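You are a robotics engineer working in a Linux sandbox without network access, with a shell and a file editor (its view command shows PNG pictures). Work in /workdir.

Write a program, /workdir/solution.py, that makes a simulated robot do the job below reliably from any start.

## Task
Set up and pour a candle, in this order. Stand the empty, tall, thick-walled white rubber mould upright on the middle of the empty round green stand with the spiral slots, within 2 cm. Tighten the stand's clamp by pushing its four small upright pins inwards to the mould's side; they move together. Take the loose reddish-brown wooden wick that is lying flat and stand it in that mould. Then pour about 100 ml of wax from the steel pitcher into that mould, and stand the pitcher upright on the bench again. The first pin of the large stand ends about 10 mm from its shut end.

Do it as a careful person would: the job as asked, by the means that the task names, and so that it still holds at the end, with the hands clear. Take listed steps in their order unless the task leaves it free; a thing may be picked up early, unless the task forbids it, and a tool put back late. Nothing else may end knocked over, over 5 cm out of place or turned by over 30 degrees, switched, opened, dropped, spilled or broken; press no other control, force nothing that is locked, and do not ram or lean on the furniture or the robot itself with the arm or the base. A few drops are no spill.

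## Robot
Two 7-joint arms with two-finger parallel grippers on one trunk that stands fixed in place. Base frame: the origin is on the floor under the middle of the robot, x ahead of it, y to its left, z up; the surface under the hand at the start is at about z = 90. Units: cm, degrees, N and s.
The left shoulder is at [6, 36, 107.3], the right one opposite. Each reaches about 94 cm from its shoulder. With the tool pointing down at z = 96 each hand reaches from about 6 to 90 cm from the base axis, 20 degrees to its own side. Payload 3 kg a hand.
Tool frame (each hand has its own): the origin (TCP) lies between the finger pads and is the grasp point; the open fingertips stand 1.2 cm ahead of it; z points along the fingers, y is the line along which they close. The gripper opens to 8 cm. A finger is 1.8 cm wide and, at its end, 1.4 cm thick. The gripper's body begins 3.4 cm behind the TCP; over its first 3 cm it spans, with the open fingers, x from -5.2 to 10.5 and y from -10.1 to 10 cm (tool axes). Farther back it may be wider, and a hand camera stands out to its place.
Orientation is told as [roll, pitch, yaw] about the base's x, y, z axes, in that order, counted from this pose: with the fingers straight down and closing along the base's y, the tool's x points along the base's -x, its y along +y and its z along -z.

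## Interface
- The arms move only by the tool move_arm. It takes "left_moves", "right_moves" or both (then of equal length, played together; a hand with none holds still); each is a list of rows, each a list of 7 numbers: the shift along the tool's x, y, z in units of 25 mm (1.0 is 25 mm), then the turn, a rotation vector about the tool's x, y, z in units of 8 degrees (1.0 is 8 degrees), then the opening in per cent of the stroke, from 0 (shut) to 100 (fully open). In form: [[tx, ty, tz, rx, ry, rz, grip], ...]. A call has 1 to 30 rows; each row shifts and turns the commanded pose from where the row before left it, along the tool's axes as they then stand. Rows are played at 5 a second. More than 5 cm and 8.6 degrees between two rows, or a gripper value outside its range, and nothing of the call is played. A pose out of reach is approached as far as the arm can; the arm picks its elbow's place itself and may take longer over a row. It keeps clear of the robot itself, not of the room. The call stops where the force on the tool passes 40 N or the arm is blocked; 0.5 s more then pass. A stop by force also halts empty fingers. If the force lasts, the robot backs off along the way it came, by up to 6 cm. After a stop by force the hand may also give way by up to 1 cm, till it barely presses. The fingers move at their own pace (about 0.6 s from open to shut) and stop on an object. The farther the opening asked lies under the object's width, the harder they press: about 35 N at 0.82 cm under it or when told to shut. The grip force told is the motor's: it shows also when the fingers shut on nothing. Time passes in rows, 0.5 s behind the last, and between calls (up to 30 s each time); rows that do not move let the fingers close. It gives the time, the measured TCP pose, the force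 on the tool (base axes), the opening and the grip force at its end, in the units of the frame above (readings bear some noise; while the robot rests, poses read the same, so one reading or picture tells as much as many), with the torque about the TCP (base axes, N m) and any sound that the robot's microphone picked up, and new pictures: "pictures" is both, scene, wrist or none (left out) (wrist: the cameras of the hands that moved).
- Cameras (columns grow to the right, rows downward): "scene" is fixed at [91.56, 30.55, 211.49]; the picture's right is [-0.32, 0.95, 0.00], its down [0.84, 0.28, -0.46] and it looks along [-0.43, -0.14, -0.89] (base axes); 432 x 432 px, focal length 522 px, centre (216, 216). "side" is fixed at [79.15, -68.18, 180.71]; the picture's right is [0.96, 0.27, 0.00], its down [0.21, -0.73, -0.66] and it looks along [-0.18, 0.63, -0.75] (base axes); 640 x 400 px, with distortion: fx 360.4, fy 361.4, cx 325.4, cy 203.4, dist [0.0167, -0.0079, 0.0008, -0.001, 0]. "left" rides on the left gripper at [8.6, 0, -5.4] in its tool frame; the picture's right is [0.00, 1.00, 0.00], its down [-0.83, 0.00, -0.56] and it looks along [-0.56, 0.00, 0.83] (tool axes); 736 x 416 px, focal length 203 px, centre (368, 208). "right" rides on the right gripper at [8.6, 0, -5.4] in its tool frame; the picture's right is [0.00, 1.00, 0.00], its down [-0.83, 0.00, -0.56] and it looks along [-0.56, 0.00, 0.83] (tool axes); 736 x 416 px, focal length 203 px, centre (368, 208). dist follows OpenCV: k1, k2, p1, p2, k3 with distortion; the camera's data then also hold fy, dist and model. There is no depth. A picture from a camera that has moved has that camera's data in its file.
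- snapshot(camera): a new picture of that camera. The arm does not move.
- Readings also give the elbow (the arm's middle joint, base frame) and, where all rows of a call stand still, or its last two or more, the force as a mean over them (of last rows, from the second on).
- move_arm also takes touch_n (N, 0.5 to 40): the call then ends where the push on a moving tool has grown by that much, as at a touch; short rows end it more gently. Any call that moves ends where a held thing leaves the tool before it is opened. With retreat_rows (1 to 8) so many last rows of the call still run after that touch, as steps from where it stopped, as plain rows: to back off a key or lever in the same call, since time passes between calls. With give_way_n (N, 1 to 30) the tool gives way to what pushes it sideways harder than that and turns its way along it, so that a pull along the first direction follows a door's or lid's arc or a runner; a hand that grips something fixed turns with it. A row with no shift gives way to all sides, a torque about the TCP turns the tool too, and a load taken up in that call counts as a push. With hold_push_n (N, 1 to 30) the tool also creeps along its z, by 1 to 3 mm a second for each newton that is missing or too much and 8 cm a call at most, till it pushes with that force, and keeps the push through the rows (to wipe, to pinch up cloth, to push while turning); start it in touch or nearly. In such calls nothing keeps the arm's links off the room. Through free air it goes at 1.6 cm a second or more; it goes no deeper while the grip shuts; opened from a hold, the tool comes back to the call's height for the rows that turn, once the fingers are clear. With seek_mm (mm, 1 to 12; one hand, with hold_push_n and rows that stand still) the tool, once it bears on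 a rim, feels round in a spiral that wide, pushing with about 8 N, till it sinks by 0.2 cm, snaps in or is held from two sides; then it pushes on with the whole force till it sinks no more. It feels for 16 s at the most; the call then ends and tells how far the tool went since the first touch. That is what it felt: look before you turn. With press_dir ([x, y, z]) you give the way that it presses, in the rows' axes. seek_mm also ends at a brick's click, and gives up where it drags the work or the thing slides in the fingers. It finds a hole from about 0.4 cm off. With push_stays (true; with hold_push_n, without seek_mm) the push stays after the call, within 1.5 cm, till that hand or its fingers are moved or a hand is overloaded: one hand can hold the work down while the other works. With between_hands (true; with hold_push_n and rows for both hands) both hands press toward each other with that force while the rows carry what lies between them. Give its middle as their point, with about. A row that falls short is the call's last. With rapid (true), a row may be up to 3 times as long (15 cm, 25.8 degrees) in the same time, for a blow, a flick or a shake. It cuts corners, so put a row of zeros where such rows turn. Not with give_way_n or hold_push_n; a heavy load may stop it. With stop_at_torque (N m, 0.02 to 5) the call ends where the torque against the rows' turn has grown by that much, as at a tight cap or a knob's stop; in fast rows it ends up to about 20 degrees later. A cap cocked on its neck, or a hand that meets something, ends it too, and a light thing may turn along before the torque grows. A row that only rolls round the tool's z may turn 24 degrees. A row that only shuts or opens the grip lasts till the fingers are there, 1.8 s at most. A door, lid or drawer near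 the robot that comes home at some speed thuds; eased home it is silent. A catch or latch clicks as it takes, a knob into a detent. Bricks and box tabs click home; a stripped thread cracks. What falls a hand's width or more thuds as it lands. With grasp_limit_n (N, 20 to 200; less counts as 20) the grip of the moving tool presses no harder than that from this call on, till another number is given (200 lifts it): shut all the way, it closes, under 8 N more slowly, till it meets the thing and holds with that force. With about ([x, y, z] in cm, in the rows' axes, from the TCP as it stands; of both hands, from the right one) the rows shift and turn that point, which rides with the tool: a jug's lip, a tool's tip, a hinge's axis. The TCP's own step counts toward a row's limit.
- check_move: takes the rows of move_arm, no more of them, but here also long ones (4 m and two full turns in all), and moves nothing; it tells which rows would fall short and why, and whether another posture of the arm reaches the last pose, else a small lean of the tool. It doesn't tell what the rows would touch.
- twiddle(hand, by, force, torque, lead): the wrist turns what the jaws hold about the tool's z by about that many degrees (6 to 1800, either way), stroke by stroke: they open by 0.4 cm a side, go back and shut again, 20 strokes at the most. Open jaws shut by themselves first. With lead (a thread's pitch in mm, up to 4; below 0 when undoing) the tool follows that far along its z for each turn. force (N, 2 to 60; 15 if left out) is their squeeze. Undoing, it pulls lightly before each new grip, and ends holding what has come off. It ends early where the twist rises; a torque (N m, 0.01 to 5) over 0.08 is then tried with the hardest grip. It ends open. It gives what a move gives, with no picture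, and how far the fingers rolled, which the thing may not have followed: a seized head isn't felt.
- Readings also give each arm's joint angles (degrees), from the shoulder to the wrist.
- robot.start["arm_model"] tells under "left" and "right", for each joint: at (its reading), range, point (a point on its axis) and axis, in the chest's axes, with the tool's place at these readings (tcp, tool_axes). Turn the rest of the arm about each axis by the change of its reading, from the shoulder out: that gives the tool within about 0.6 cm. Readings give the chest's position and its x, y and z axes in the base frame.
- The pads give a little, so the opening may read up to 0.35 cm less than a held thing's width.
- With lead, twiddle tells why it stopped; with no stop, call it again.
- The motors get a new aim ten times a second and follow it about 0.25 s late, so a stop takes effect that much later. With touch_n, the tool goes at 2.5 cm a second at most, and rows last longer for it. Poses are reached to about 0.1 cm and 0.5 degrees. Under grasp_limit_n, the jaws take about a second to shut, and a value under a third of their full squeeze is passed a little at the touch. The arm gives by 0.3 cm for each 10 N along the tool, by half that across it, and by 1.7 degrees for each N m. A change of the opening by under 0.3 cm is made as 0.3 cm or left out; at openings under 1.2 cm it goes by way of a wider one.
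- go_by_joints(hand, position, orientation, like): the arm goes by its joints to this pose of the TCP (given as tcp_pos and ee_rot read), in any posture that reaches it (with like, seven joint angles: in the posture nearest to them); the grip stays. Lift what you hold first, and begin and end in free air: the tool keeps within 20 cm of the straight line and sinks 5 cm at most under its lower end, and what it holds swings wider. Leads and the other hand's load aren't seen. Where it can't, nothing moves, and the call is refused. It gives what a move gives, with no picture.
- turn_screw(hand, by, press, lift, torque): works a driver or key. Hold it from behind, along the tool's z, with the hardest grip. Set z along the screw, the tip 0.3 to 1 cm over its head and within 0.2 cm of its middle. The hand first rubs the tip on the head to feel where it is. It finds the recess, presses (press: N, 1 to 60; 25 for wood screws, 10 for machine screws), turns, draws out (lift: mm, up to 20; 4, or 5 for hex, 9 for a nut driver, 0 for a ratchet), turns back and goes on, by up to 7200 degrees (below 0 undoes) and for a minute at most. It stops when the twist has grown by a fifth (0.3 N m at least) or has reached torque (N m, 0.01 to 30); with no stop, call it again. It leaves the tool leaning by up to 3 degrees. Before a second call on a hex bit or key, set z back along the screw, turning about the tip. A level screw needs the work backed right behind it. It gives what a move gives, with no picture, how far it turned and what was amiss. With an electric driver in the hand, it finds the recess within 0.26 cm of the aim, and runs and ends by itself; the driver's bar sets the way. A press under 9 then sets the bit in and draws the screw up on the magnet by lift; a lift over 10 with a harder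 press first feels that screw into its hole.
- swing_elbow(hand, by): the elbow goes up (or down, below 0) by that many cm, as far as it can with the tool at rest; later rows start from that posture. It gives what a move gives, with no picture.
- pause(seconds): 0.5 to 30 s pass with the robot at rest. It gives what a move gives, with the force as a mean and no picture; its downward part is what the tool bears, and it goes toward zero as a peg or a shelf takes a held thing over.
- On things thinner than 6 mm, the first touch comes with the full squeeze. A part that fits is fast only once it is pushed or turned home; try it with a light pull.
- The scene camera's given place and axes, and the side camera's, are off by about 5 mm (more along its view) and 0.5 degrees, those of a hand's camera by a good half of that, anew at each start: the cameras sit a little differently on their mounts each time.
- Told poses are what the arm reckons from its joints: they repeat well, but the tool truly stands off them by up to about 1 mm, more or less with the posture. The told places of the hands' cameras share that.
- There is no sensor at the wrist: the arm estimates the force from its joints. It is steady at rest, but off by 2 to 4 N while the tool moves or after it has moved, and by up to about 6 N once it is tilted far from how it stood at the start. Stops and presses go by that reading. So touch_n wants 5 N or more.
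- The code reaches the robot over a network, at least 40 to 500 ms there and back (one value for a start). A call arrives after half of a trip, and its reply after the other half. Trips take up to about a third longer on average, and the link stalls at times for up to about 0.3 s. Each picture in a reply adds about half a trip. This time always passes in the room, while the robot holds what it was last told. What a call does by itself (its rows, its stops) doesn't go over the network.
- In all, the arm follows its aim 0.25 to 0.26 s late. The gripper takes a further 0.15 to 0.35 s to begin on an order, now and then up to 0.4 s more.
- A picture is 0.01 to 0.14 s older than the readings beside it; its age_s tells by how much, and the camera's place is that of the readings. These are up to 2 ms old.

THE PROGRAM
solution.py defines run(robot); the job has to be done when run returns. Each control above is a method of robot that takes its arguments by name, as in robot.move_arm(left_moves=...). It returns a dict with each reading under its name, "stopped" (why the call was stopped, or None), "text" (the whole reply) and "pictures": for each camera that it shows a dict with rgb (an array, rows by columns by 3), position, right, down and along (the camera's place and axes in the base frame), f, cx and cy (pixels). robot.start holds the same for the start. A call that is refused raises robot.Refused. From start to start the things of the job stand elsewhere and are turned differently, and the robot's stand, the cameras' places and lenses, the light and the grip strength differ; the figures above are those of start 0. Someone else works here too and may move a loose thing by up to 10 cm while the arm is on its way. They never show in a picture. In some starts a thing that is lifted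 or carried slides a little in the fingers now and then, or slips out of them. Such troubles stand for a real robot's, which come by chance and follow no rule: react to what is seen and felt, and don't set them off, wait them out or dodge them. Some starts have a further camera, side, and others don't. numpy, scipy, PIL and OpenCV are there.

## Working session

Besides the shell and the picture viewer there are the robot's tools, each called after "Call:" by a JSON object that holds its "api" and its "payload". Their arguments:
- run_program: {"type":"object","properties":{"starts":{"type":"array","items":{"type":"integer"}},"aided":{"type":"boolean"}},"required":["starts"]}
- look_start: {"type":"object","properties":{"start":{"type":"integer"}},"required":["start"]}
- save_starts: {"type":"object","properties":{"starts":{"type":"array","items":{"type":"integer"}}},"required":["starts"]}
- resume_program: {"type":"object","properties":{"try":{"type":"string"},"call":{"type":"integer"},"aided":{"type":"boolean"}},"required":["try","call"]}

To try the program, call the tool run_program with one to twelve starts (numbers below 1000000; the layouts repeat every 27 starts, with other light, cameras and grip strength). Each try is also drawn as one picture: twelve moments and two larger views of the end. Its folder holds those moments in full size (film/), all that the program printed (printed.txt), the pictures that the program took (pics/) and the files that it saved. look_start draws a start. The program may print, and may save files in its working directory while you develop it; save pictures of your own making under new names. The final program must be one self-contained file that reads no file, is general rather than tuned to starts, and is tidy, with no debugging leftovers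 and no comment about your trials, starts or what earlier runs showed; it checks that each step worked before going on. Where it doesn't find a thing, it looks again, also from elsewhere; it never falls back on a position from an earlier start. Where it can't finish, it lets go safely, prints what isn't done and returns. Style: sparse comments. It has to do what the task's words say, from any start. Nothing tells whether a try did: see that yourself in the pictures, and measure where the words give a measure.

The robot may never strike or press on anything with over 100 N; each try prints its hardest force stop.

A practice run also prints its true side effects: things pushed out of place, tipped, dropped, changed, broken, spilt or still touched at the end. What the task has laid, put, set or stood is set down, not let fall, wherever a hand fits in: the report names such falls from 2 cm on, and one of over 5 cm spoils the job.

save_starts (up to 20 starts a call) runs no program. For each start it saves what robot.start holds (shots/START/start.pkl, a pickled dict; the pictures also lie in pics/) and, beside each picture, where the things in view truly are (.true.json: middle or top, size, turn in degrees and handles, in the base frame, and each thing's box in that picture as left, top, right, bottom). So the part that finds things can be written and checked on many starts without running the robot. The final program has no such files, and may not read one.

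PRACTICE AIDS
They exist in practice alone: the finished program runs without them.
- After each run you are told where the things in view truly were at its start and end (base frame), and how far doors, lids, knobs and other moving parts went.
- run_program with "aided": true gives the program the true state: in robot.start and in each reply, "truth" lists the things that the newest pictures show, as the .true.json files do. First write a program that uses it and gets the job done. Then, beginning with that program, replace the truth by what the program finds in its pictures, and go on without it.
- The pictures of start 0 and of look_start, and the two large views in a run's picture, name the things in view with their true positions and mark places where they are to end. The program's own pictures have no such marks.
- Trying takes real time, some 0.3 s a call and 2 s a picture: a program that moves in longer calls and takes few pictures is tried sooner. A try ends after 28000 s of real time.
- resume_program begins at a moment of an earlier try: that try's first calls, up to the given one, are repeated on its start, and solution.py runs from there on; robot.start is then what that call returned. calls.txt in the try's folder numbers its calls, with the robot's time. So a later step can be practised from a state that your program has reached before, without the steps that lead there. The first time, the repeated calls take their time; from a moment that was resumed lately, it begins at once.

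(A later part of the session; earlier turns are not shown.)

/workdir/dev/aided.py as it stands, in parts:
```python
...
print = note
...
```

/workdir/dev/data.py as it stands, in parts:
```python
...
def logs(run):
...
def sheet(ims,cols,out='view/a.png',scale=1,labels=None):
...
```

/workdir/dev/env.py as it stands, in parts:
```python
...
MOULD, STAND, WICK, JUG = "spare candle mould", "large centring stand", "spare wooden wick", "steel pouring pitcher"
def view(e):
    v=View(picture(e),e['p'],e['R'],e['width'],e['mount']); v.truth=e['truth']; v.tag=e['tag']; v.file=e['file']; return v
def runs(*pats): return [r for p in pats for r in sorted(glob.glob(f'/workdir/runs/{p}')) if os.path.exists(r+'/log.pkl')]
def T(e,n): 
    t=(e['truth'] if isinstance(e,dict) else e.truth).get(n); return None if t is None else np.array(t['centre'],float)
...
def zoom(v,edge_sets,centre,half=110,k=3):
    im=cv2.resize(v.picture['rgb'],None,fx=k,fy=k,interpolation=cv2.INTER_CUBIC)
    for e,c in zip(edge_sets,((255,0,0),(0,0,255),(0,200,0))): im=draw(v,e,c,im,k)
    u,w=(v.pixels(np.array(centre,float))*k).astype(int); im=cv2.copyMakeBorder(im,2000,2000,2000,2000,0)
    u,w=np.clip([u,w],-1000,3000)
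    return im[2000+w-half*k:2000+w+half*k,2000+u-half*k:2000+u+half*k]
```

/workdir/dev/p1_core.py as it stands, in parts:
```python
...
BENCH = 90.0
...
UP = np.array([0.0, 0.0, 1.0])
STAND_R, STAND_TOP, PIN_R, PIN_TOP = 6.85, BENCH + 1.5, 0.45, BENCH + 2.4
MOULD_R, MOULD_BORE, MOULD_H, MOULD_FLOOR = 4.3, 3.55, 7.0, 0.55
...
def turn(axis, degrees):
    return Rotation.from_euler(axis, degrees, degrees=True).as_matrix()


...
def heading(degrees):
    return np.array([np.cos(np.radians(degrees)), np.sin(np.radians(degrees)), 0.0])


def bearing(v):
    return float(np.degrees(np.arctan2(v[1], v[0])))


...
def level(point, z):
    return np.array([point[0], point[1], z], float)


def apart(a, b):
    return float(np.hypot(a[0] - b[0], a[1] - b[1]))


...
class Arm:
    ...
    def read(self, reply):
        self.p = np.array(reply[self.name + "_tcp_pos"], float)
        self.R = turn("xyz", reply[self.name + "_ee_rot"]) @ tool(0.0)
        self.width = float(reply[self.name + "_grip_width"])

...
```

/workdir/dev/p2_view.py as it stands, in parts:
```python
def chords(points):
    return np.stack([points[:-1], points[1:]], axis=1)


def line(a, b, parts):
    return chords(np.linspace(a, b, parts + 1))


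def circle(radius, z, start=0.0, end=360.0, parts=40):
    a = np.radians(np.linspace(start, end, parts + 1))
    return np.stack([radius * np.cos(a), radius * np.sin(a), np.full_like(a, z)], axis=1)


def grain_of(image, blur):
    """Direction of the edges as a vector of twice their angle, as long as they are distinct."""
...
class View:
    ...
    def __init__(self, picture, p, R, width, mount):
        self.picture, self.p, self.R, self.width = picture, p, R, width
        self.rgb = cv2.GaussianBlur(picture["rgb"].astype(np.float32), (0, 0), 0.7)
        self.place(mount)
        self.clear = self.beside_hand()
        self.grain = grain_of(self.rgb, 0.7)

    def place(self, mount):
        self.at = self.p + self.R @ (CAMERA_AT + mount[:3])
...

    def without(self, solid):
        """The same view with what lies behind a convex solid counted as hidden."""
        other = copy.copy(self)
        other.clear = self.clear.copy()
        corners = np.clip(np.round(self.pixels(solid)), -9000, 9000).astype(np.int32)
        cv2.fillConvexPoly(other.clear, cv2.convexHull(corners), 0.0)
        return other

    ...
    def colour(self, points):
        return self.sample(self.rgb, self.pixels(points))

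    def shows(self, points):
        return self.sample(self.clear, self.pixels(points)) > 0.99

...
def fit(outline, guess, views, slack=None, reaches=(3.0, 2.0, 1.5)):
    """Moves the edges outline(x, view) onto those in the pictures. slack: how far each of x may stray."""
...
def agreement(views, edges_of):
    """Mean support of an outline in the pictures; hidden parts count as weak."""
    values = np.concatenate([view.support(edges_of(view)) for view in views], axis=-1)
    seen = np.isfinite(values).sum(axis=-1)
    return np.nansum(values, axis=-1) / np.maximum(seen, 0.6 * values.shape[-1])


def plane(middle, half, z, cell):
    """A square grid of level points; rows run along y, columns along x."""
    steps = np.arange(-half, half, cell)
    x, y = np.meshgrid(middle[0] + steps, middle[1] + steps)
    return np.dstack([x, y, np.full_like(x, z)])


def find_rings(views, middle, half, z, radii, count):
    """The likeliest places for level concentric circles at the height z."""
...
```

View /workdir/view/a.png

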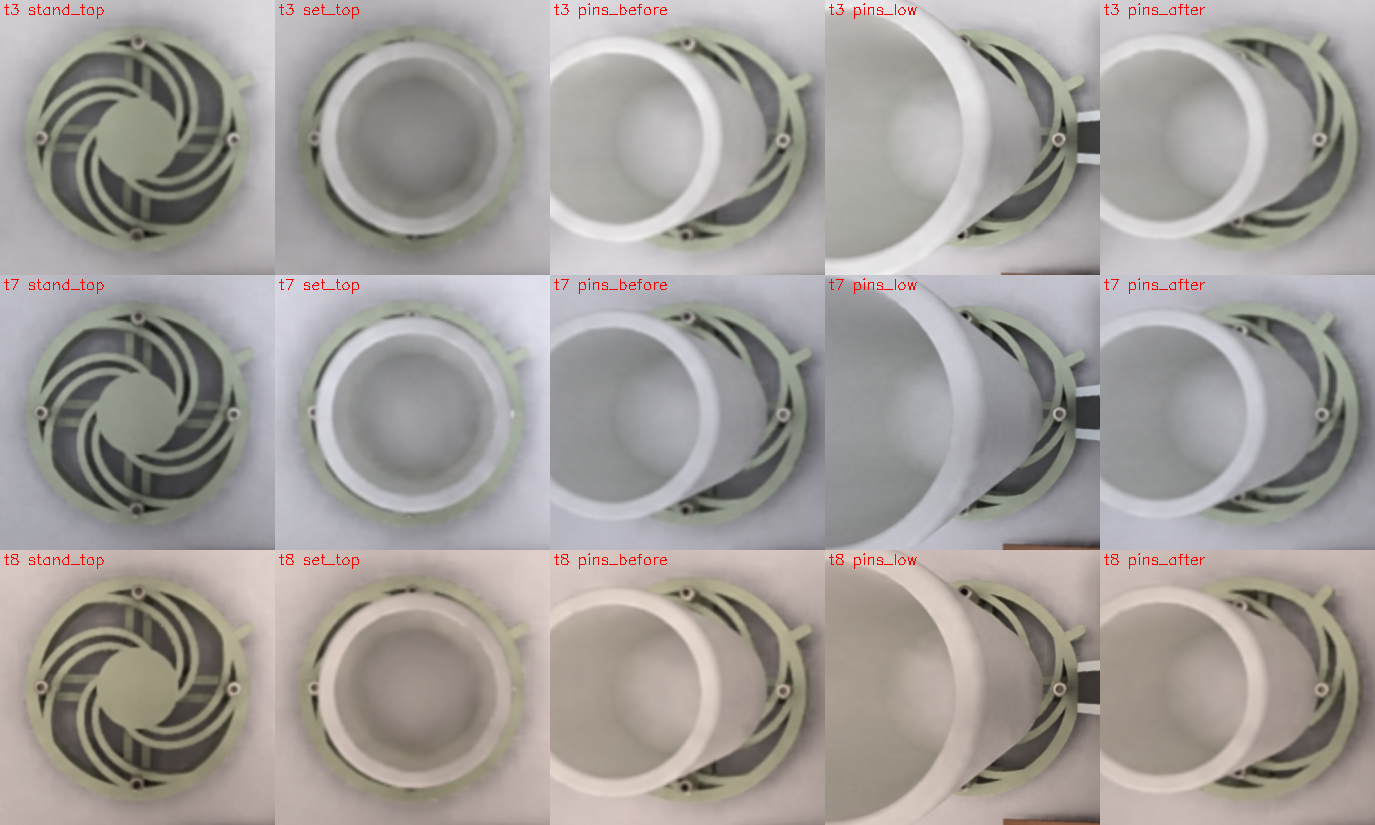

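```bash
cd /workdir; cat > dev/p3_find.py <<'E'


def flanks(view, base, low_r, high_r, height):
    """Near part of the foot, and the two sides, of an upright round body."""
    toward, distance = bearing(view.at - base), apart(view.at, base)
    spread = max(np.degrees(np.arccos(min(low_r / max(distance, 0.1), 1.0))), 1.0)
    edges = [chords(base + circle(low_r, 0.1, toward - spread, toward + spread, 14))]
    if height > 2.0:
        for side in (heading(toward - spread), heading(toward + spread)):
            edges.append(line(base + low_r * side + 0.4 * UP, base + high_r * side + (height - 0.4) * UP, 6))
    return np.concatenate(edges) + (distance < 1.25 * low_r) * 1e4 * view.axes[:, 0]


def mould_edges(base, view):
    rims = [chords(base + circle(r, MOULD_H - 0.12)) for r in (MOULD_BORE, MOULD_R - 0.06)]
    return np.concatenate(rims + [flanks(view, base, MOULD_R, MOULD_R, MOULD_H)])


def mould_solid(base):
    return base + np.concatenate([circle(MOULD_R + 0.15, z) for z in (0.0, MOULD_H)])


def stand_edges(top, view):
    return np.concatenate([chords(top + circle(STAND_R, 0.0, parts=60)),
                           flanks(view, level(top, BENCH), STAND_R, STAND_R, 0.0)])


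def fit_level(edges_of, guess, views, **options):
    """Fits a round thing whose height is known."""
    xy = fit(lambda x, view: edges_of(level(x, guess[2]), view), guess[:2], views, **options)
    return level(xy, guess[2])


def tint(view, points):
    """Colours at these points as logarithms, relative to the bench's white; NaN where hidden."""
    return np.where(view.shows(points)[..., None], np.log((view.colour(points) + 2.0) / view.white), np.nan)


def middle_tint(views, points):
    values = np.concatenate([tint(view, points).reshape(-1, 3) for view in views])
    values = values[np.isfinite(values[:, 0])]
    return np.median(values, axis=0) if len(values) else np.full(3, np.nan)


def mould_score(base, views):
    rim = middle_tint(views, base + circle(3.9, MOULD_H))
    hollow = middle_tint(views, base + circle(2.0, MOULD_H))
    white = all(np.ptp(c) < 0.16 and c.mean() > -0.75 for c in (rim, hollow))
    return float(agreement(views, lambda view: mould_edges(base, view))) * white


def find_mould(views, middle, half, z=BENCH):
    """Centre of the foot of the empty mould, or None."""
    spots = find_rings(views, middle, half, z + MOULD_H - 0.1, (MOULD_BORE, MOULD_R), 6)
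    bases = [fit_level(mould_edges, level(spot, z), views) for spot in spots]
    scores = [mould_score(base, views) for base in bases]
    DEBUG.append(np.round(scores, 2))
    return bases[int(np.argmax(scores))] if max(scores) > 0.3 else None


def stand_score(top, views):
    rim = middle_tint(views, top + circle(STAND_R - 0.4, 0.0))
    green = rim[1] - rim[[0, 2]].mean() > 0.06
    return float(agreement(views, lambda view: stand_edges(top, view))) * green


def find_stand(views, middle, half):
    """Centre of the top of the large stand, or None."""
    tops = [fit_level(stand_edges, spot, views) for spot in find_rings(views, middle, half, STAND_TOP, (STAND_R,), 5)]
    scores = [stand_score(top, views) for top in tops]
    DEBUG.append(np.round(scores, 2))
    return tops[int(np.argmax(scores))] if max(scores) > 0.3 else None


def pin_likeness(view, points):
    """How much a pin's top, a bright steel ring round a dark socket, shows at each point."""
    ring = tint(view, points[..., None, :] + circle(0.32, 0.0, 0.0, 330.0, 11))
    socket = tint(view, points)
    contrast = np.quantile(ring.mean(axis=-1), 0.25, axis=-1) - socket.mean(axis=-1)
    steel = (ring[..., 0] - ring[..., 1]).mean(axis=-1)
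    return np.nan_to_num(contrast + 2.0 * steel, nan=-1.0)


def find_pins(view, top):
    """Bearing of one of the four pins of the empty stand."""
    angles, radii = np.arange(0.0, 360.0, 1.0), np.arange(3.2, 6.0, 0.05)
    ring = circle(1.0, 0.0, 0.0, 359.0, 359)
    likeness = pin_likeness(view, level(top, PIN_TOP) + radii[:, None, None] * ring).reshape(len(radii), 4, 90).mean(axis=1)
    i, j = np.unravel_index(likeness.argmax(), likeness.shape)
    DEBUG.append((round(radii[i], 2), round(likeness.max(), 2)))
    return angles[j]


def find_pin(view, top, angle):
    """Centre of the top of the pin at about this bearing, or None."""
    along, across = np.meshgrid(np.arange(4.2, 6.1, 0.025), np.arange(-0.7, 0.7, 0.025))
    points = level(top, PIN_TOP) + along[..., None] * heading(angle) + across[..., None] * heading(angle + 90.0)
    likeness = cv2.GaussianBlur(pin_likeness(view, points).astype(np.float32), (0, 0), 2.0)
    DEBUG.append(round(float(likeness.max()), 2))
    return points[np.unravel_index(likeness.argmax(), likeness.shape)] if likeness.max() > 0.05 else None
E
python3 - <<'E'
s=open('/workdir/dev/p2_view.py').read()
s=s.replace('''        self.grain = grain_of(self.rgb, 0.7)
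''','''        self.grain = grain_of(self.rgb, 0.7)
        self.white = self.bench_colour()
''')
s=s.replace('''    def without(self, solid):''','''    def bench_colour(self):
        colours = self.rgb[::4, ::4][self.clear[::4, ::4] > 0.5] + 2.0
        grey = colours.mean(axis=1)
        low, high = np.quantile(grey, [0.65, 0.95])
        return np.median(colours[(grey >= low) & (grey <= high)], axis=0)

    def without(self, solid):''')
open('/workdir/dev/p2_view.py','w').write(s)
E
cat >> dev/env.py <<'E'
DEBUG=[]
def TS(e):
    t=(e['truth'] if isinstance(e,dict) else e.truth).get(STAND+' top'); return None if t is None else np.array(t['top'],float)
def pick(L,tag,arm=None):
    o=[e for e in L if e['tag']==tag and (arm is None or e['arm']==arm)]; return o[-1] if o else None
def r2(a,n=2): return None if a is None else np.round(a,n).tolist()
E
cat > /tmp/t1.py <<'E'
exec(open('/workdir/dev/env.py').read())
for r in runs('014*','015*','017*','018*'):
    L=logs(r); es=[e for e in L if e['tag'] in('survey',)]; vs=[view(e) for e in es]
    if len(vs)<2: continue
    M=[T(e,MOULD) for e in L if T(e,MOULD) is not None][0]; S=[TS(e) for e in L if TS(e) is not None][0]
    t=time.time(); DEBUG.clear()
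    s=find_stand(vs,[58,0],32); m=find_mould(vs,[58,-10],36)
    print(r[-11:], r2(s-S) if s is not None else None, r2((m-M)[:2]) if m is not None else None, *DEBUG, round(time.time()-t,1))
E
python3 /tmp/t1.py
```

```text
/014_start1 [-0.07, -0.06, 0.0] [-0.08, 0.02] [0.7  0.   0.   0.64 0.  ] [0.71 0.44 0.   0.39 0.31 0.  ] 0.8
/014_start2 [0.08, 0.05, 0.0] [-0.03, 0.05] [0.64 0.   0.57 0.   0.55] [0.66 0.52 0.44 0.38 0.   0.34] 0.7
/014_start3 [-0.03, -0.08, 0.0] [-0.05, -0.01] [0.68 0.66 0.   0.62 0.  ] [0.7  0.   0.39 0.33 0.4  0.36] 0.7
/015_start2 [0.02, 0.11, 0.0] [-0.12, 0.07] [0.62 0.58 0.57 0.   0.54] [0.65 0.49 0.44 0.   0.35 0.35] 0.7
/015_start3 [-0.08, -0.09, 0.0] [-0.08, 0.02] [0.68 0.66 0.   0.   0.62] [0.71 0.   0.39 0.35 0.39 0.35] 0.7
/017_start3 [-0.05, -0.03, 0.0] [-0.09, 0.0] [0.68 0.   0.62 0.56 0.57] [0.71 0.   0.39 0.33 0.4  0.36] 0.7
/017_start4 [0.37, -0.46, 0.0] [0.11, -0.11] [0.65 0.   0.   0.53 0.  ] [0.   0.61 0.48 0.   0.   0.  ] 0.7
/017_start5 [-0.06, -0.01, 0.0] [-0.04, 0.02] [0.68 0.62 0.58 0.   0.  ] [0.7  0.36 0.47 0.   0.32 0.34] 0.7
/017_start6 [-0.06, -0.04, 0.0] [-0.14, 0.06] [0.63 0.56 0.   0.6  0.  ] [0.7  0.   0.45 0.   0.   0.  ] 0.7
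/017_start7 [1.01, -0.04, 0.0] [-0.14, 0.01] [0.   0.62 0.   0.61 0.55] [0.76 0.34 0.28 0.   0.29 0.34] 0.7
/017_start8 [-0.11, -0.08, 0.0] [-0.11, -0.05] [0.68 0.   0.63 0.   0.62] [0.73 0.   0.4  0.33 0.38 0.35] 0.7
018_start10 [-0.99, -0.15, 0.0] [-0.0, -0.01] [0.64 0.61 0.61 0.6  0.  ] [0.64 0.54 0.34 0.33 0.4  0.32] 0.7
018_start11 [-0.12, -0.02, 0.0] [-0.16, 0.09] [0.69 0.   0.   0.58 0.62] [0.69 0.52 0.   0.45 0.32 0.  ] 0.7
/018_start3 [-0.05, -0.03, 0.0] [-0.09, 0.0] [0.68 0.66 0.62 0.   0.55] [0.71 0.   0.38 0.32 0.4  0.36] 0.6
/018_start5 [-0.09, -0.04, 0.0] [-0.19, 0.01] [0.67 0.   0.   0.57 0.6 ] [0.69 0.46 0.34 0.   0.31 0.42] 0.7
/018_start6 [-1.17, -0.05, 0.0] [-0.12, 0.03] [0.61 0.   0.6  0.   0.56] [0.7 0.  0.5 0.  0.  0. ] 0.7
/018_start7 [0.99, 0.07, 0.0] [-0.18, -0.04] [0.   0.59 0.   0.59 0.  ] [0.75 0.36 0.31 0.28 0.32 0.  ] 0.7
/018_start8 [-0.13, -0.1, 0.0] [-0.16, -0.04] [0.69 0.   0.62 0.   0.55] [0.74 0.41 0.   0.34 0.37 0.3 ] 0.6
/018_start9 [0.41, -1.33, 0.0] [0.06, -0.09] [0.   0.62 0.61 0.   0.  ] [0.73 0.38 0.48 0.32 0.   0.34] 0.6
```

```bash
cd /workdir; cat > /tmp/t2.py <<'E'
exec(open('/workdir/dev/env.py').read())
for r in runs('014*1','017*4','018*'):
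    L=logs(r); es=[e for e in L if e['tag'] in('survey',)]; vs=[view(e) for e in es]
    M=[T(e,MOULD) for e in L if T(e,MOULD) is not None][0]; S=[TS(e) for e in L if TS(e) is not None][0]
    J=[e['truth'][JUG] for e in L if JUG in e['truth']][0]; W=[T(e,WICK) for e in L if T(e,WICK) is not None][0]
    f=lambda c:"%5.2f %5.2f %5.2f|"%(c.mean(),c[1]-c[[0,2]].mean(),c[0]-c[2])
    for v in vs:
        print(r[-7:],*[f(middle_tint([v],p)) for p in (S+circle(1.5,0),S+circle(6.5,0),S+circle(7.6,0),level(M,97)+circle(3.9,0),level(M,97)+circle(2,0),level(np.array(J['centre'])+1.3*heading(J['yaw']),102)+circle(3,0),W+np.linspace([0,-4,0],[0,5,-.3],20))])
E
python3 /tmp/t2.py 2>&1 | grep -v Warn
```

```text
_start1 -0.29  0.10  0.10| -0.31  0.08  0.09| -0.19 -0.00  0.01| -0.12  0.01  0.01| -0.41  0.01  0.01|   nan   nan   nan| -0.87 -0.01  0.65|
_start1 -0.18  0.08  0.10| -0.20  0.06  0.10| -0.20 -0.01  0.03| -0.02 -0.00  0.02| -0.26 -0.01  0.03| -0.91  0.09  0.41| -0.81 -0.03  0.65|
_start4 -0.36  0.10  0.11| -0.35  0.08  0.09| -0.25  0.00  0.02| -0.24  0.01  0.02| -0.54  0.01  0.03|   nan   nan   nan| -0.78 -0.02  0.62|
_start4 -0.27  0.09  0.10| -0.28  0.07  0.07| -0.27  0.00 -0.00| -0.11  0.00  0.01| -0.31  0.00  0.02| -0.98  0.08  0.34| -0.84 -0.01  0.65|
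start10 -0.29  0.10  0.11| -0.30  0.08  0.09| -0.22 -0.00  0.01| -0.06  0.01  0.01| -0.37 -0.00  0.02|   nan   nan   nan| -0.85 -0.02  0.64|
start10 -0.26  0.09  0.10| -0.29  0.09  0.09| -0.27  0.00  0.01| -0.05  0.01  0.01| -0.24  0.00  0.02| -0.84  0.14  0.43| -0.89 -0.02  0.68|
start11 -0.24  0.10  0.10| -0.27  0.09  0.09| -0.20  0.01 -0.01| -0.01  0.01  0.01| -0.28  0.00  0.00|   nan   nan   nan| -0.87 -0.02  0.67|
start11 -0.17  0.09  0.09| -0.22  0.08  0.07| -0.19  0.00 -0.00| -0.03  0.05  0.00| -0.24  0.00  0.01| -0.86  0.08  0.36| -0.84 -0.02  0.65|
_start3 -0.24  0.09  0.10| -0.26  0.09  0.09| -0.18 -0.00 -0.00|  0.02  0.01  0.00| -0.25  0.00  0.02| -0.70  0.08  0.32| -0.88 -0.02  0.70|
_start3 -0.18  0.09  0.09| -0.22  0.08  0.08| -0.16 -0.00  0.01|  0.08  0.01  0.00| -0.19  0.00  0.02| -0.98  0.13  0.44| -0.87 -0.02  0.68|
_start5 -0.29  0.09  0.10| -0.32  0.08  0.08| -0.26 -0.00  0.00| -0.12  0.01  0.00| -0.40  0.00  0.01|   nan   nan   nan| -0.83 -0.01  0.64|
_start5 -0.23  0.09  0.09| -0.26  0.08  0.09| -0.27  0.00  0.01| -0.09  0.01  0.01| -0.28  0.01  0.01| -0.92  0.09  0.32| -0.86 -0.03  0.65|
_start6 -0.41  0.10  0.11| -0.42  0.10  0.10| -0.30 -0.01  0.01| -0.17  0.01  0.02| -0.51  0.01  0.02|   nan   nan   nan| -0.87 -0.02  0.66|
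_start6 -0.38  0.10  0.11| -0.37  0.07  0.07| -0.31  0.00  0.00| -0.10  0.01  0.01| -0.34  0.01  0.03| -1.00  0.16  0.48| -0.79 -0.01  0.67|
_start7 -0.27  0.10  0.10| -0.32  0.09  0.10| -0.22  0.00  0.00|  0.04  0.01  0.01| -0.23  0.00  0.02|   nan   nan   nan| -0.92 -0.02  0.66|
_start7 -0.25  0.09  0.09| -0.26  0.09  0.09| -0.27  0.01  0.02|  0.08  0.01  0.01| -0.18  0.00  0.02| -0.99  0.10  0.38| -0.91 -0.02  0.67|
_start8 -0.23  0.09  0.10| -0.24  0.07  0.07| -0.15  0.00  0.00|  0.03  0.01  0.00| -0.21  0.00  0.02|   nan   nan   nan| -0.87 -0.02  0.70|
_start8 -0.17  0.09  0.09| -0.20  0.08  0.09| -0.15 -0.01  0.00|  0.07  0.01  0.00| -0.16 -0.00  0.02| -0.91  0.10  0.38| -0.79 -0.03  0.65|
_start9 -0.34  0.09  0.10| -0.33  0.06  0.09| -0.27  0.01  0.02|  0.02  0.01  0.01| -0.25 -0.00  0.02|   nan   nan   nan| -0.90 -0.02  0.64|
_start9 -0.26  0.09  0.09| -0.28  0.09  0.08| -0.30  0.00  0.01|  0.09  0.01 -0.00| -0.21  0.01  0.02| -0.86  0.11  0.36| -0.89 -0.02  0.67|
```

```bash
cd /workdir; python3 - <<'E'
s=open('/workdir/dev/p3_find.py').read()
a=s.index('def tint('); b=s.index('def find_mould')
s=s[:a]+'''def tint(view, points):
    """Lightness, greenness and warmth at these points, relative to the bench's white; NaN where hidden."""
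    red, green, blue = np.moveaxis(np.log((view.colour(points) + 2.0) / view.white), -1, 0)
    values = np.array([(red + green + blue) / 3.0, green - (red + blue) / 2.0, red - blue])
    return np.where(view.shows(points), values, np.nan)


def share(views, points, colour):
    """Which part of the points in view has this colour (the last axis counts the points)."""
    tints = np.concatenate([tint(view, points) for view in views], axis=-1)
    seen = np.isfinite(tints[0]).sum(axis=-1)
    return colour(*tints).sum(axis=-1) / np.maximum(seen, 0.3 * points.shape[-2])


def rubber(light, green, warm):
    return (light > -0.8) & (np.abs(green) < 0.06) & (np.abs(warm) < 0.1)


def sage(light, green, warm):
    return (green > 0.04) & (green < 0.18) & (warm > 0.03) & (warm < 0.22)


def wood(light, green, warm):
    return (warm > 0.3) & (green < 0.06 * warm) & (green > -0.2 * warm) & (light > -1.9)


def olive(light, green, warm):
    return (light < -0.25) & (warm > 0.16) & (green > 0.1 * warm) & (green < 0.7 * warm)


def mould_score(base, views):
    top = base + np.concatenate([circle(r, MOULD_H) for r in (1.5, 3.9)])
    return float(agreement(views, lambda view: mould_edges(base, view)) * share(views, top, rubber))


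'''+s[b:]
a=s.index('def stand_score'); b=s.index('def find_stand')
s=s[:a]+'''def stand_score(top, views):
    hub, rim, outside = (share(views, top + circle(r, 0.0), sage) for r in (1.7, STAND_R - 0.35, STAND_R + 0.8))
    return float(agreement(views, lambda view: stand_edges(top, view)) * hub * max(rim - outside, 0.0))


'''+s[b:]
a=s.index('    ring = tint('); b=s.index('def find_pins')
s=s[:a]+'''    light, green, _ = tint(view, points[..., None, :] + circle(0.32, 0.0, 0.0, 330.0, 11))
    contrast = np.quantile(light, 0.25, axis=-1) - tint(view, points)[0]
    return np.nan_to_num(contrast - 3.0 * green.mean(axis=-1), nan=-1.0)


'''+s[b:]
open('/workdir/dev/p3_find.py','w').write(s)
E
python3 /tmp/t1.py
cat > /tmp/t3.py <<'E'
exec(open('/workdir/dev/env.py').read())
for r in runs('018*'):
    L=logs(r); o=[r[-7:]]
    e=pick(L,'stand_top'); v=view(e); S=TS(e); DEBUG.clear()
    s=find_stand([v],S+[1,1,0],12); a=find_pins(v,s); o+=[r2((s-S)[:2]),DEBUG[0][:2],a,DEBUG[1][0]]
    if r[-1]=='5': print(*o); continue
    for t in ('set_top','pins_top','pins_before','pins_after','set_high','mould_set'):
        e=pick(L,t); v=view(e); M=level(T(e,MOULD),91.5); S1=TS(e); S1=S if S1 is None else S1
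        m=fit_level(mould_edges,M+[.1,.1,0],[v]); s1=fit_level(stand_edges,S1+[-.1,.1,0],[v.without(mould_solid(m))])
        if t=='set_top': o+=['true',r2((M-S1)[:2],1)]
        o+=['\n     ' if t=='set_top' else '',t,r2((m-s1)[:2])]
        if t in('pins_before','pins_after'):
            p=find_pin(v,s1,-90); o+=[round(apart(p,s1),2),round(apart(p,m),2),DEBUG[-1]]
    print(*o, [x['now'] for n,x in pick(L,'pins_after')['truth'].items() if n.startswith('first pin of the l')])
E
python3 /tmp/t3.py
```

```text
/014_start1 [-0.07, -0.06, 0.0] [-0.08, 0.02] [0.68 0.06 0.14 0.21 0.07] [0.71 0.44 0.26 0.37 0.31 0.18] 0.4
/014_start2 [0.08, 0.05, 0.0] [-0.03, 0.05] [0.62 0.19 0.15 0.07 0.09] [0.66 0.52 0.42 0.24 0.18 0.34] 0.4
/014_start3 [-0.03, -0.08, 0.0] [-0.05, -0.01] [0.67 0.22 0.08 0.24 0.06] [0.7  0.08 0.35 0.16 0.39 0.36] 0.4
/015_start2 [0.02, 0.11, 0.0] [-0.12, 0.07] [0.6  0.14 0.16 0.05 0.06] [0.65 0.48 0.41 0.19 0.22 0.35] 0.4
/015_start3 [-0.08, -0.09, 0.0] [-0.08, 0.02] [0.67 0.2  0.21 0.1  0.22] [0.71 0.08 0.35 0.17 0.38 0.35] 0.4
/017_start3 [-0.05, -0.03, 0.0] [-0.09, 0.0] [0.66 0.27 0.21 0.07 0.09] [0.71 0.04 0.34 0.16 0.38 0.36] 0.4
/017_start4 [0.37, -0.46, 0.0] [0.11, -0.11] [0.43 0.06 0.11 0.14 0.  ] [0.   0.61 0.47 0.25 0.   0.16] 0.4
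/017_start5 [-0.06, -0.01, 0.0] [-0.04, 0.02] [0.67 0.16 0.08 0.05 0.15] [0.7  0.24 0.47 0.11 0.22 0.34] 0.4
/017_start6 [-0.06, -0.04, 0.0] [-0.14, 0.06] [0.61 0.12 0.09 0.11 0.06] [0.7  0.   0.42 0.24 0.   0.01] 0.4
/017_start7 None [-0.14, 0.01] [0.21 0.14 0.17 0.17 0.05] [0.76 0.27 0.26 0.08 0.11 0.34] 0.4
/017_start8 [-0.11, -0.08, 0.0] [-0.11, -0.05] [0.67 0.19 0.21 0.06 0.22] [0.73 0.03 0.35 0.16 0.36 0.35] 0.4
018_start10 None [-0.0, -0.01] [0.21 0.14 0.16 0.15 0.07] [0.64 0.54 0.26 0.26 0.39 0.32] 0.4
018_start11 [-0.12, -0.02, 0.0] [-0.16, 0.09] [0.68 0.22 0.15 0.08 0.22] [0.66 0.5  0.25 0.43 0.32 0.2 ] 0.4
/018_start3 [-0.05, -0.03, 0.0] [-0.09, 0.0] [0.66 0.24 0.23 0.19 0.08] [0.71 0.04 0.33 0.16 0.37 0.36] 0.4
/018_start5 [-0.09, -0.04, 0.0] [-0.19, 0.01] [0.65 0.17 0.05 0.07 0.15] [0.69 0.46 0.23 0.11 0.21 0.4 ] 0.4
/018_start6 None [-0.12, 0.03] [0.16 0.13 0.18 0.06 0.07] [0.7  0.   0.46 0.24 0.   0.01] 0.4
/018_start7 None [-0.18, -0.04] [0.18 0.11 0.16 0.18 0.07] [0.75 0.3  0.25 0.11 0.32 0.08] 0.4
/018_start8 [-0.13, -0.1, 0.0] [-0.16, -0.04] [0.68 0.21 0.19 0.2  0.03] [0.74 0.36 0.04 0.16 0.37 0.28] 0.4
/018_start9 [-0.76, 0.09, 0.0] [0.06, -0.09] [0.32 0.17 0.13 0.12 0.07] [0.73 0.28 0.48 0.23 0.11 0.34] 0.4Traceback (most recent call last):
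  File "/tmp/t3.py", line 5, in <module>
    s=find_stand([v],S+[1,1,0],12); a=find_pins(v,s); o+=[r2((s-S)[:2]),DEBUG[0][:2],a,DEBUG[1][0]]
                                      ~~~~~~~~~^^^^^
  File "p3_find", line 102, in find_pins
  File "p1_core", line 56, in level
TypeError: 'NoneType' object is not subscriptable
```

```bash
cd /workdir; python3 - <<'E'
s=open('/workdir/dev/p3_find.py').read()
a=s.index('def find_stand'); b=s.index('def pin_likeness')
s=s[:a]+'''def find_patch(views, middle, half, z, colour, inside, outside, angles=(0.0,)):
    """Place and angle at which the points inside have this colour and the points outside haven't."""
    cell = 0.2
    grid = plane(middle, half, z, cell)
    tints = np.stack([tint(view, grid) for view in views], axis=1)
    mask = (colour(*tints).sum(axis=0) / np.maximum(np.isfinite(tints[0]).sum(axis=0), 1)).astype(np.float32)
    size = int(np.linalg.norm(outside, axis=1).max() / cell) + 2
    best = (-np.inf, None, None)
    for angle in angles:
        template = np.zeros((2 * size + 1, 2 * size + 1), np.float32)
        for points, weight in ((inside, 1.0), (outside, -1.0)):
            x, y, _ = np.round(turn("z", angle) @ points.T / cell).astype(int) + size
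            np.add.at(template, (y, x), weight / len(points))
        score = cv2.filter2D(mask, -1, cv2.GaussianBlur(template, (0, 0), 0.8), borderType=cv2.BORDER_CONSTANT)
        if score.max() > best[0]:
            best = (score.max(), grid[np.unravel_index(score.argmax(), score.shape)], angle)
    return best[1:]


def find_stand(views, middle, half):
    """Centre of the top of the large, empty stand, or None."""
    plate = np.concatenate([circle(1.9, 0.0), circle(STAND_R - 0.3, 0.0, parts=120)])
    spot, _ = find_patch(views, middle, half, STAND_TOP, sage, plate, circle(STAND_R + 0.5, 0.0, parts=120))
    top = fit_level(stand_edges, spot, views)
    DEBUG.append(np.round([stand_score(top, views), apart(top, spot)], 2))
    return top if stand_score(top, views) > 0.35 else None


'''+s[b:]
s=s.replace("DEBUG.append(np.round(scores, 2))","DEBUG.append([(r2(b[:2]-middle[:2],0),round(q,2)) for b,q in zip(bases,scores) if q>0.4])")
open('/workdir/dev/p3_find.py','w').write(s)
E
sed -i 's/find_mould(vs,\[58,-10\],36)/find_mould(vs,S+[0,-10,0],36)/' /tmp/t1.py; python3 /tmp/t1.py; python3 /tmp/t3.py
```

```text
/014_start1 [-0.07, -0.06, 0.0] [-0.08, 0.02] [0.68 0.14] [([4.0, -12.0], 0.71), ([33.0, 20.0], 0.44)] 0.3
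/014_start2 [0.08, 0.05, 0.0] [-0.03, 0.05] [0.62 0.09] [([8.0, -14.0], 0.66), ([33.0, 20.0], 0.51), ([27.0, -12.0], 0.42)] 0.3
/014_start3 [-0.03, -0.08, 0.0] [-0.05, -0.01] [0.67 0.18] [([4.0, -12.0], 0.7)] 0.3
/015_start2 [0.01, 0.11, 0.0] [-0.12, 0.07] [0.61 0.24] [([8.0, -14.0], 0.65), ([33.0, 20.0], 0.48), ([26.0, -11.0], 0.41)] 0.3
/015_start3 [-0.08, -0.09, 0.0] [-0.08, 0.02] [0.67 0.15] [([4.0, -12.0], 0.71)] 0.3
/017_start3 [-0.04, -0.03, 0.0] [-0.09, 0.0] [0.66 0.16] [([4.0, -12.0], 0.71)] 0.3
/017_start4 [-0.18, 0.1, 0.0] [0.11, -0.11] [0.41 0.21] [([6.0, -11.0], 0.61), ([33.0, 19.0], 0.5), ([27.0, -12.0], 0.41)] 0.3
/017_start5 [-0.08, -0.01, 0.0] [-0.04, 0.02] [0.67 0.12] [([2.0, -7.0], 0.7), ([32.0, 20.0], 0.47)] 0.3
/017_start6 [-0.06, -0.04, 0.0] [-0.13, 0.06] [0.61 0.15] [([3.0, -9.0], 0.7), ([32.0, 20.0], 0.42)] 0.3
/017_start7 [-0.05, -0.02, 0.0] [-0.14, 0.01] [0.64 0.15] [([6.0, -22.0], 0.76)] 0.3
/017_start8 [-0.11, -0.08, 0.0] [-0.11, -0.05] [0.67 0.15] [([4.0, -20.0], 0.73)] 0.3
018_start10 [0.09, -0.1, 0.0] [-0.0, -0.01] [0.65 0.13] [([4.0, -10.0], 0.64), ([33.0, 20.0], 0.54)] 0.3
018_start11 [-0.12, -0.02, 0.0] [-0.16, 0.1] [0.68 0.08] [([5.0, -18.0], 0.66), ([33.0, 20.0], 0.5), ([26.0, -11.0], 0.43)] 0.3
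/018_start3 [-0.05, -0.03, 0.0] [-0.09, 0.0] [0.66 0.16] [([4.0, -12.0], 0.71)] 0.3
/018_start5 [-0.11, -0.03, 0.0] [-0.19, 0.01] [0.65 0.1 ] [([2.0, -7.0], 0.69), ([32.0, 20.0], 0.46)] 0.3
/018_start6 [-0.06, -0.05, 0.0] [-0.12, 0.03] [0.61 0.15] [([3.0, -9.0], 0.7), ([33.0, 19.0], 0.46)] 0.3
/018_start7 [-0.12, -0.08, 0.0] [-0.18, -0.04] [0.63 0.14] [([6.0, -22.0], 0.75)] 0.3
/018_start8 [-0.13, -0.1, 0.0] [-0.16, -0.04] [0.68 0.12] [([4.0, -20.0], 0.74)] 0.3
/018_start9 [0.0, -0.14, 0.0] [0.06, -0.09] [0.66 0.06] [([10.0, -14.0], 0.73), ([33.0, 20.0], 0.48)] 0.3
start10 [0.04, -0.08] [0.53 0.09] 6.0 5.55 true [0.1, -0.1] 
      set_top [0.01, -0.09]  pins_top [0.0, 0.02]  pins_before [0.09, -0.18] 5.62 5.45 0.47  pins_after [0.11, -0.11] 4.78 4.68 0.65  set_high [0.01, -0.15]  mould_set [0.03, -0.12] [0.39]
start11 [-0.02, 0.03] [0.51 0.04] 6.0 5.55 true [-0.1, -0.1] 
      set_top [-0.17, -0.05]  pins_top [-0.13, -0.06]  pins_before [-0.1, -0.14] 5.59 5.45 0.88  pins_after [-0.06, -0.11] 4.8 4.68 0.51  set_high [-0.16, -0.11]  mould_set [-0.13, -0.06] [0.36]
_start3 [-0.05, 0.0] [0.53 0.05] 6.0 5.55 true [0.0, -0.1] 
      set_top [-0.07, -0.24]  pins_top [-0.03, -0.1]  pins_before [-0.01, -0.22] 5.62 5.4 0.78  pins_after [0.05, -0.08] 4.8 4.73 0.84  set_high [0.01, -0.19]  mould_set [0.0, -0.17] [0.38]
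_start5 [-0.1, -0.06] [0.53 0.12] 6.0 5.5
_start6 [-0.03, -0.01] [0.53 0.04] 6.0 5.55 true [0.0, -0.1] 
      set_top [-0.06, -0.05]  pins_top [-0.03, 0.05]  pins_before [-0.0, -0.12] 5.64 5.52 0.56  pins_after [0.0, -0.03] 4.73 4.69 0.58  set_high [0.0, -0.09]  mould_set [0.0, -0.08] [0.46]
_start7 [-0.04, 0.06] [0.51 0.08] 6.0 5.55 true [-0.1, -0.2] 
      set_top [-0.15, -0.27]  pins_top [-0.11, -0.16]  pins_before [-0.08, -0.24] 5.64 5.4 0.76  pins_after [-0.02, -0.19] 4.88 4.69 0.54  set_high [-0.09, -0.24]  mould_set [-0.08, -0.22] [0.27]
_start8 [-0.09, -0.03] [0.5  0.09] 5.0 5.55 true [-0.1, -0.2] 
      set_top [-0.12, -0.29]  pins_top [-0.06, -0.15]  pins_before [-0.05, -0.21] 5.64 5.43 0.93  pins_after [0.03, -0.17] 4.9 4.74 0.63  set_high [-0.08, -0.23]  mould_set [-0.05, -0.22] [0.3]
_start9 [0.11, -0.12] [0.5  0.14] 6.0 5.5 true [0.0, 0.0] 
      set_top [-0.08, 0.05]  pins_top [-0.04, 0.01]  pins_before [0.0, -0.03] 5.62 5.59 0.43  pins_after [0.02, -0.06] 4.75 4.69 0.72  set_high [-0.08, 0.01]  mould_set [-0.06, 0.05] [0.44]
```

```bash
cd /workdir; python3 - <<'E'
s=open('/workdir/dev/p3_find.py').read()
s=s.replace("np.nan_to_num(contrast - 3.0 * green.mean(axis=-1), nan=-1.0)","np.nan_to_num(np.tanh(2.0 * contrast) - 8.0 * green.mean(axis=-1), nan=-1.0)")
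open('/workdir/dev/p3_find.py','w').write(s)
E
cat > /tmp/t4.py <<'E'
exec(open('/workdir/dev/env.py').read())
ims=[]
for r in runs('018*','017*4'):
    L=logs(r); o=[r[-7:]]
    e=pick(L,'stand_top'); v=view(e); S=TS(e); DEBUG.clear()
    s0=find_stand([v],S+[1,1,0],12); a=find_pins(v,s0); o+=[a,*map(float,DEBUG[1])]
    for t in ('mould_hover','mould_low','mould_held','mould_over','mould_down','mould_set'):
        e=pick(L,t)
        if e is None: continue
        v=view(e); M=T(e,MOULD)-[0,0,3.5]
        if t in('mould_hover','mould_low'): m=find_mould([v],M,12)
        else: m=fit(mould_edges,v.p+[0,3.8,-5.55] if t!='mould_set' else M,[v],slack=[.3,.3,1],reaches=(8,4,2,1.5))
        o+=['\n      ',t,r2(m-M),round(mould_score(m,[v]),2)]
        if t in('mould_over','mould_down','mould_set'):
            s1=fit_level(stand_edges,s0,[v.without(mould_solid(m))]); o+=['stand',r2((s1-s0)[:2]),'off',r2((m-s1)[:2]),'hand',r2(m-v.p)]
        if t=='mould_down' and len(ims)<4: ims.append(zoom(v,[mould_edges(m,v)[::2],stand_edges(s1,v)[::2]],m+[0,0,4],half=150,k=2))
    print(*o)
sheet(ims[:2],2)
E
python3 /tmp/t4.py
```

```text
start10 89.0 5.65 0.5299999713897705 
       mould_hover [-0.0, -0.03, 0.0] 0.65 
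       mould_low [0.02, 0.02, 0.0] 0.56 
       mould_held [0.09, 0.02, -0.02] 0.55 
       mould_over [-0.02, 0.01, -0.02] 0.62 stand [-0.01, 0.07] off [0.05, -0.09] hand [0.08, 3.83, -5.55] 
       mould_down [-0.0, 0.03, 0.03] 0.65 stand [-0.01, 0.11] off [0.06, -0.11] hand [0.08, 3.85, -5.51] 
       mould_set [0.02, -0.01, -0.02] 0.71 stand [0.04, 0.08] off [0.03, -0.11] hand [0.12, 3.76, -11.49]
start11 0.0 5.65 0.6000000238418579 
       mould_hover [-0.05, -0.01, 0.0] 0.64 
       mould_low [0.01, 0.01, 0.0] 0.56 
       mould_held [-0.0, 0.0, -0.03] 0.58 
       mould_over [-0.06, -0.04, -0.06] 0.59 stand [0.0, -0.07] off [-0.04, -0.01] hand [-0.06, 3.82, -5.54] 
       mould_down [-0.03, -0.01, -0.02] 0.6 stand [0.06, 0.01] off [-0.07, -0.06] hand [-0.04, 3.84, -5.5] 
       mould_set [-0.07, -0.02, -0.02] 0.71 stand [0.08, -0.0] off [-0.12, -0.05] hand [-0.07, 3.83, -11.48]
_start3 89.0 5.7 0.5199999809265137 
       mould_hover [-0.02, -0.01, 0.0] 0.66 
       mould_low [0.04, 0.0, 0.0] 0.55 
       mould_held [-0.02, 0.03, 0.01] 0.56 
       mould_over [0.01, 0.0, -0.06] 0.6 stand [0.03, -0.06] off [0.02, -0.13] hand [-0.01, 3.82, -5.55] 
       mould_down [-0.02, -0.04, 0.01] 0.61 stand [0.1, 0.02] off [0.03, -0.15] hand [-0.0, 3.83, -5.53] 
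       mould_set [-0.05, -0.06, 0.0] 0.7 stand [0.09, 0.0] off [0.0, -0.17] hand [-0.04, 3.86, -11.44]
_start5 0.0 5.65 0.5799999833106995 
       mould_hover [0.03, -0.01, 0.0] 0.68 
       mould_low [0.05, -0.0, 0.0] 0.55 
       mould_held [-0.06, -0.14, 0.72] 0.24 
       mould_over [0.01, -0.06, 0.72] 0.28 stand [0.0, -0.11] off [0.11, 0.12] hand [-0.04, 3.83, -5.5] 
       mould_down [0.03, 0.03, 0.64] 0.25 stand [0.01, -0.11] off [0.12, 0.21] hand [-0.02, 3.86, -5.5] 
       mould_set [-0.1, -0.02, 0.13] 0.28 stand [-0.1, -0.1] off [-0.0, -0.66] hand [-0.21, 3.04, -11.93]
_start6 89.0 5.65 0.6000000238418579 
       mould_hover [-0.01, 0.02, 0.0] 0.66 
       mould_low [0.0, -0.01, 0.0] 0.49 
       mould_held [0.08, -0.0, -0.02] 0.51 
       mould_over [0.02, -0.04, 0.06] 0.62 stand [0.02, 0.01] off [0.04, -0.03] hand [0.08, 3.82, -5.56] 
       mould_down [0.04, 0.07, 0.02] 0.59 stand [0.05, 0.05] off [0.02, -0.08] hand [0.08, 3.84, -5.53] 
       mould_set [0.01, 0.05, -0.01] 0.69 stand [0.04, 0.04] off [0.01, -0.07] hand [0.05, 3.85, -11.46]
_start7 89.0 5.65 0.6299999952316284 
       mould_hover [-0.04, 0.03, 0.0] 0.61 
       mould_low [0.02, 0.03, 0.0] 0.54 
       mould_held [-0.03, -0.04, -0.07] 0.56 
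       mould_over [-0.04, 0.01, -0.05] 0.61 stand [-0.01, -0.07] off [-0.08, -0.18] hand [-0.06, 3.82, -5.56] 
       mould_down [0.02, 0.03, -0.03] 0.62 stand [0.02, -0.03] off [-0.06, -0.2] hand [-0.06, 3.82, -5.55] 
       mould_set [0.0, 0.0, -0.02] 0.69 stand [0.02, -0.04] off [-0.07, -0.22] hand [0.01, 3.77, -11.48]
_start8 0.0 5.65 0.5099999904632568 
       mould_hover [-0.07, -0.02, 0.0] 0.62 
       mould_low [0.03, -0.02, 0.0] 0.57 
       mould_held [-0.01, 0.02, -0.1] 0.59 
       mould_over [-0.03, -0.02, -0.03] 0.62 stand [0.08, -0.01] off [-0.02, -0.19] hand [-0.07, 3.83, -5.58] 
       mould_down [0.03, 0.01, -0.03] 0.64 stand [0.11, 0.04] off [0.01, -0.21] hand [-0.07, 3.85, -5.55] 
       mould_set [0.02, -0.02, -0.02] 0.71 stand [0.05, 0.02] off [-0.04, -0.21] hand [0.01, 3.89, -11.5]
_start9 89.0 5.65 0.44999998807907104 
       mould_hover [-0.06, -0.1, 0.0] 0.58 
       mould_low [0.05, -0.04, 0.0] 0.5 
       mould_held [0.02, -0.01, -0.03] 0.61 
       mould_over [0.04, 0.01, -0.04] 0.64 stand [-0.05, 0.05] off [-0.01, 0.07] hand [0.06, 3.83, -5.57] 
       mould_down [0.08, -0.07, -0.04] 0.67 stand [-0.02, 0.11] off [-0.01, 0.04] hand [0.07, 3.84, -5.54] 
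       mould_set [0.07, -0.03, -0.03] 0.7 stand [0.01, 0.03] off [-0.05, 0.06] hand [0.09, 3.84, -11.52]
_start4 89.0 5.65 0.4399999976158142 
       mould_hover [-0.07, -0.01, 0.0] 0.67 
       mould_low [-0.02, 0.07, 0.0] 0.51 
       mould_held [-0.01, 0.08, -0.0] 0.56 
       mould_over [-0.06, 0.04, -0.06] 0.58 stand [0.01, 0.09] off [0.2, -0.08] hand [0.03, 3.82, -5.57] 
       mould_set [-0.1, 0.01, -0.01] 0.68 stand [0.05, 0.11] off [0.22, -0.05] hand [0.06, 3.91, -11.53]
```

View /workdir/view/a.png

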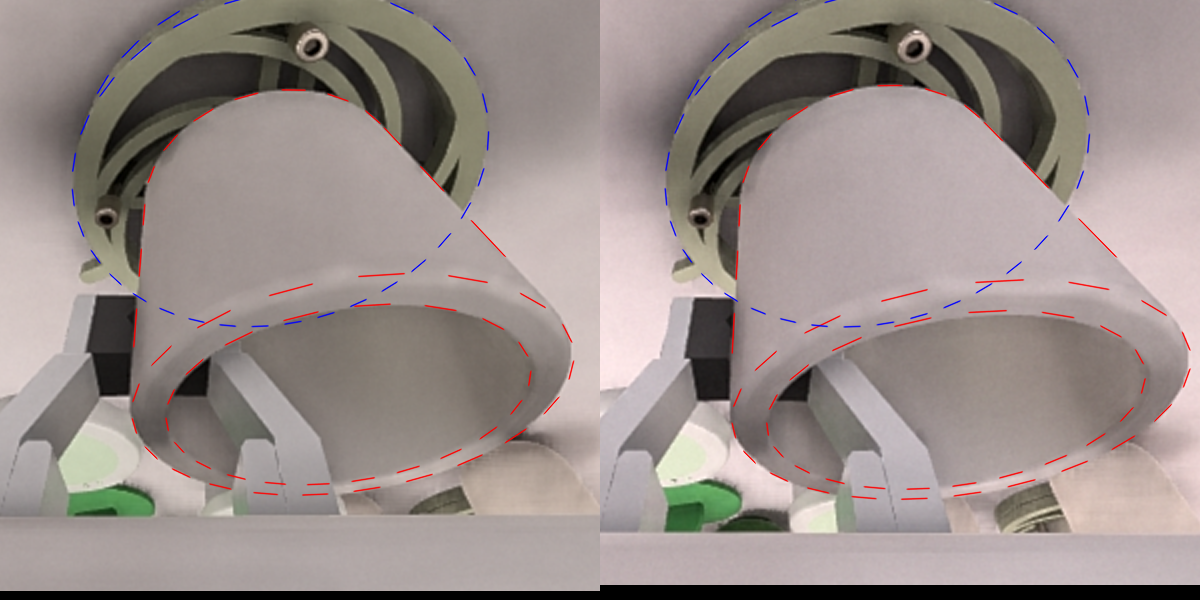

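```bash
cd /workdir; python3 - <<'E'
exec(open('/workdir/dev/env.py').read())
ims=[];lab=[]
for r in ('018_start7',):
    L=logs('runs/'+r)
    for t,a in (('survey','right'),('pins_top','right'),('wick_hover','right'),('wick_low','right'),('wick_offer','right'),('wick_meet','left'),('wick_taken','left'),('wick_over','left'),('wick_over','right'),('wick_in','right'),('wick_stood','left'),('wick_stood','right')):
        e=pick(L,t,a); v=view(e); W=T(e,WICK)
        if W is None: W=[T(x,WICK) for x in L if T(x,WICK) is not None][0]
        ims.append(zoom(v,[],W,half=84,k=2)); lab.append(t+' '+a)
sheet(ims,4,labels=lab)
E
```

```text
(no output)
```

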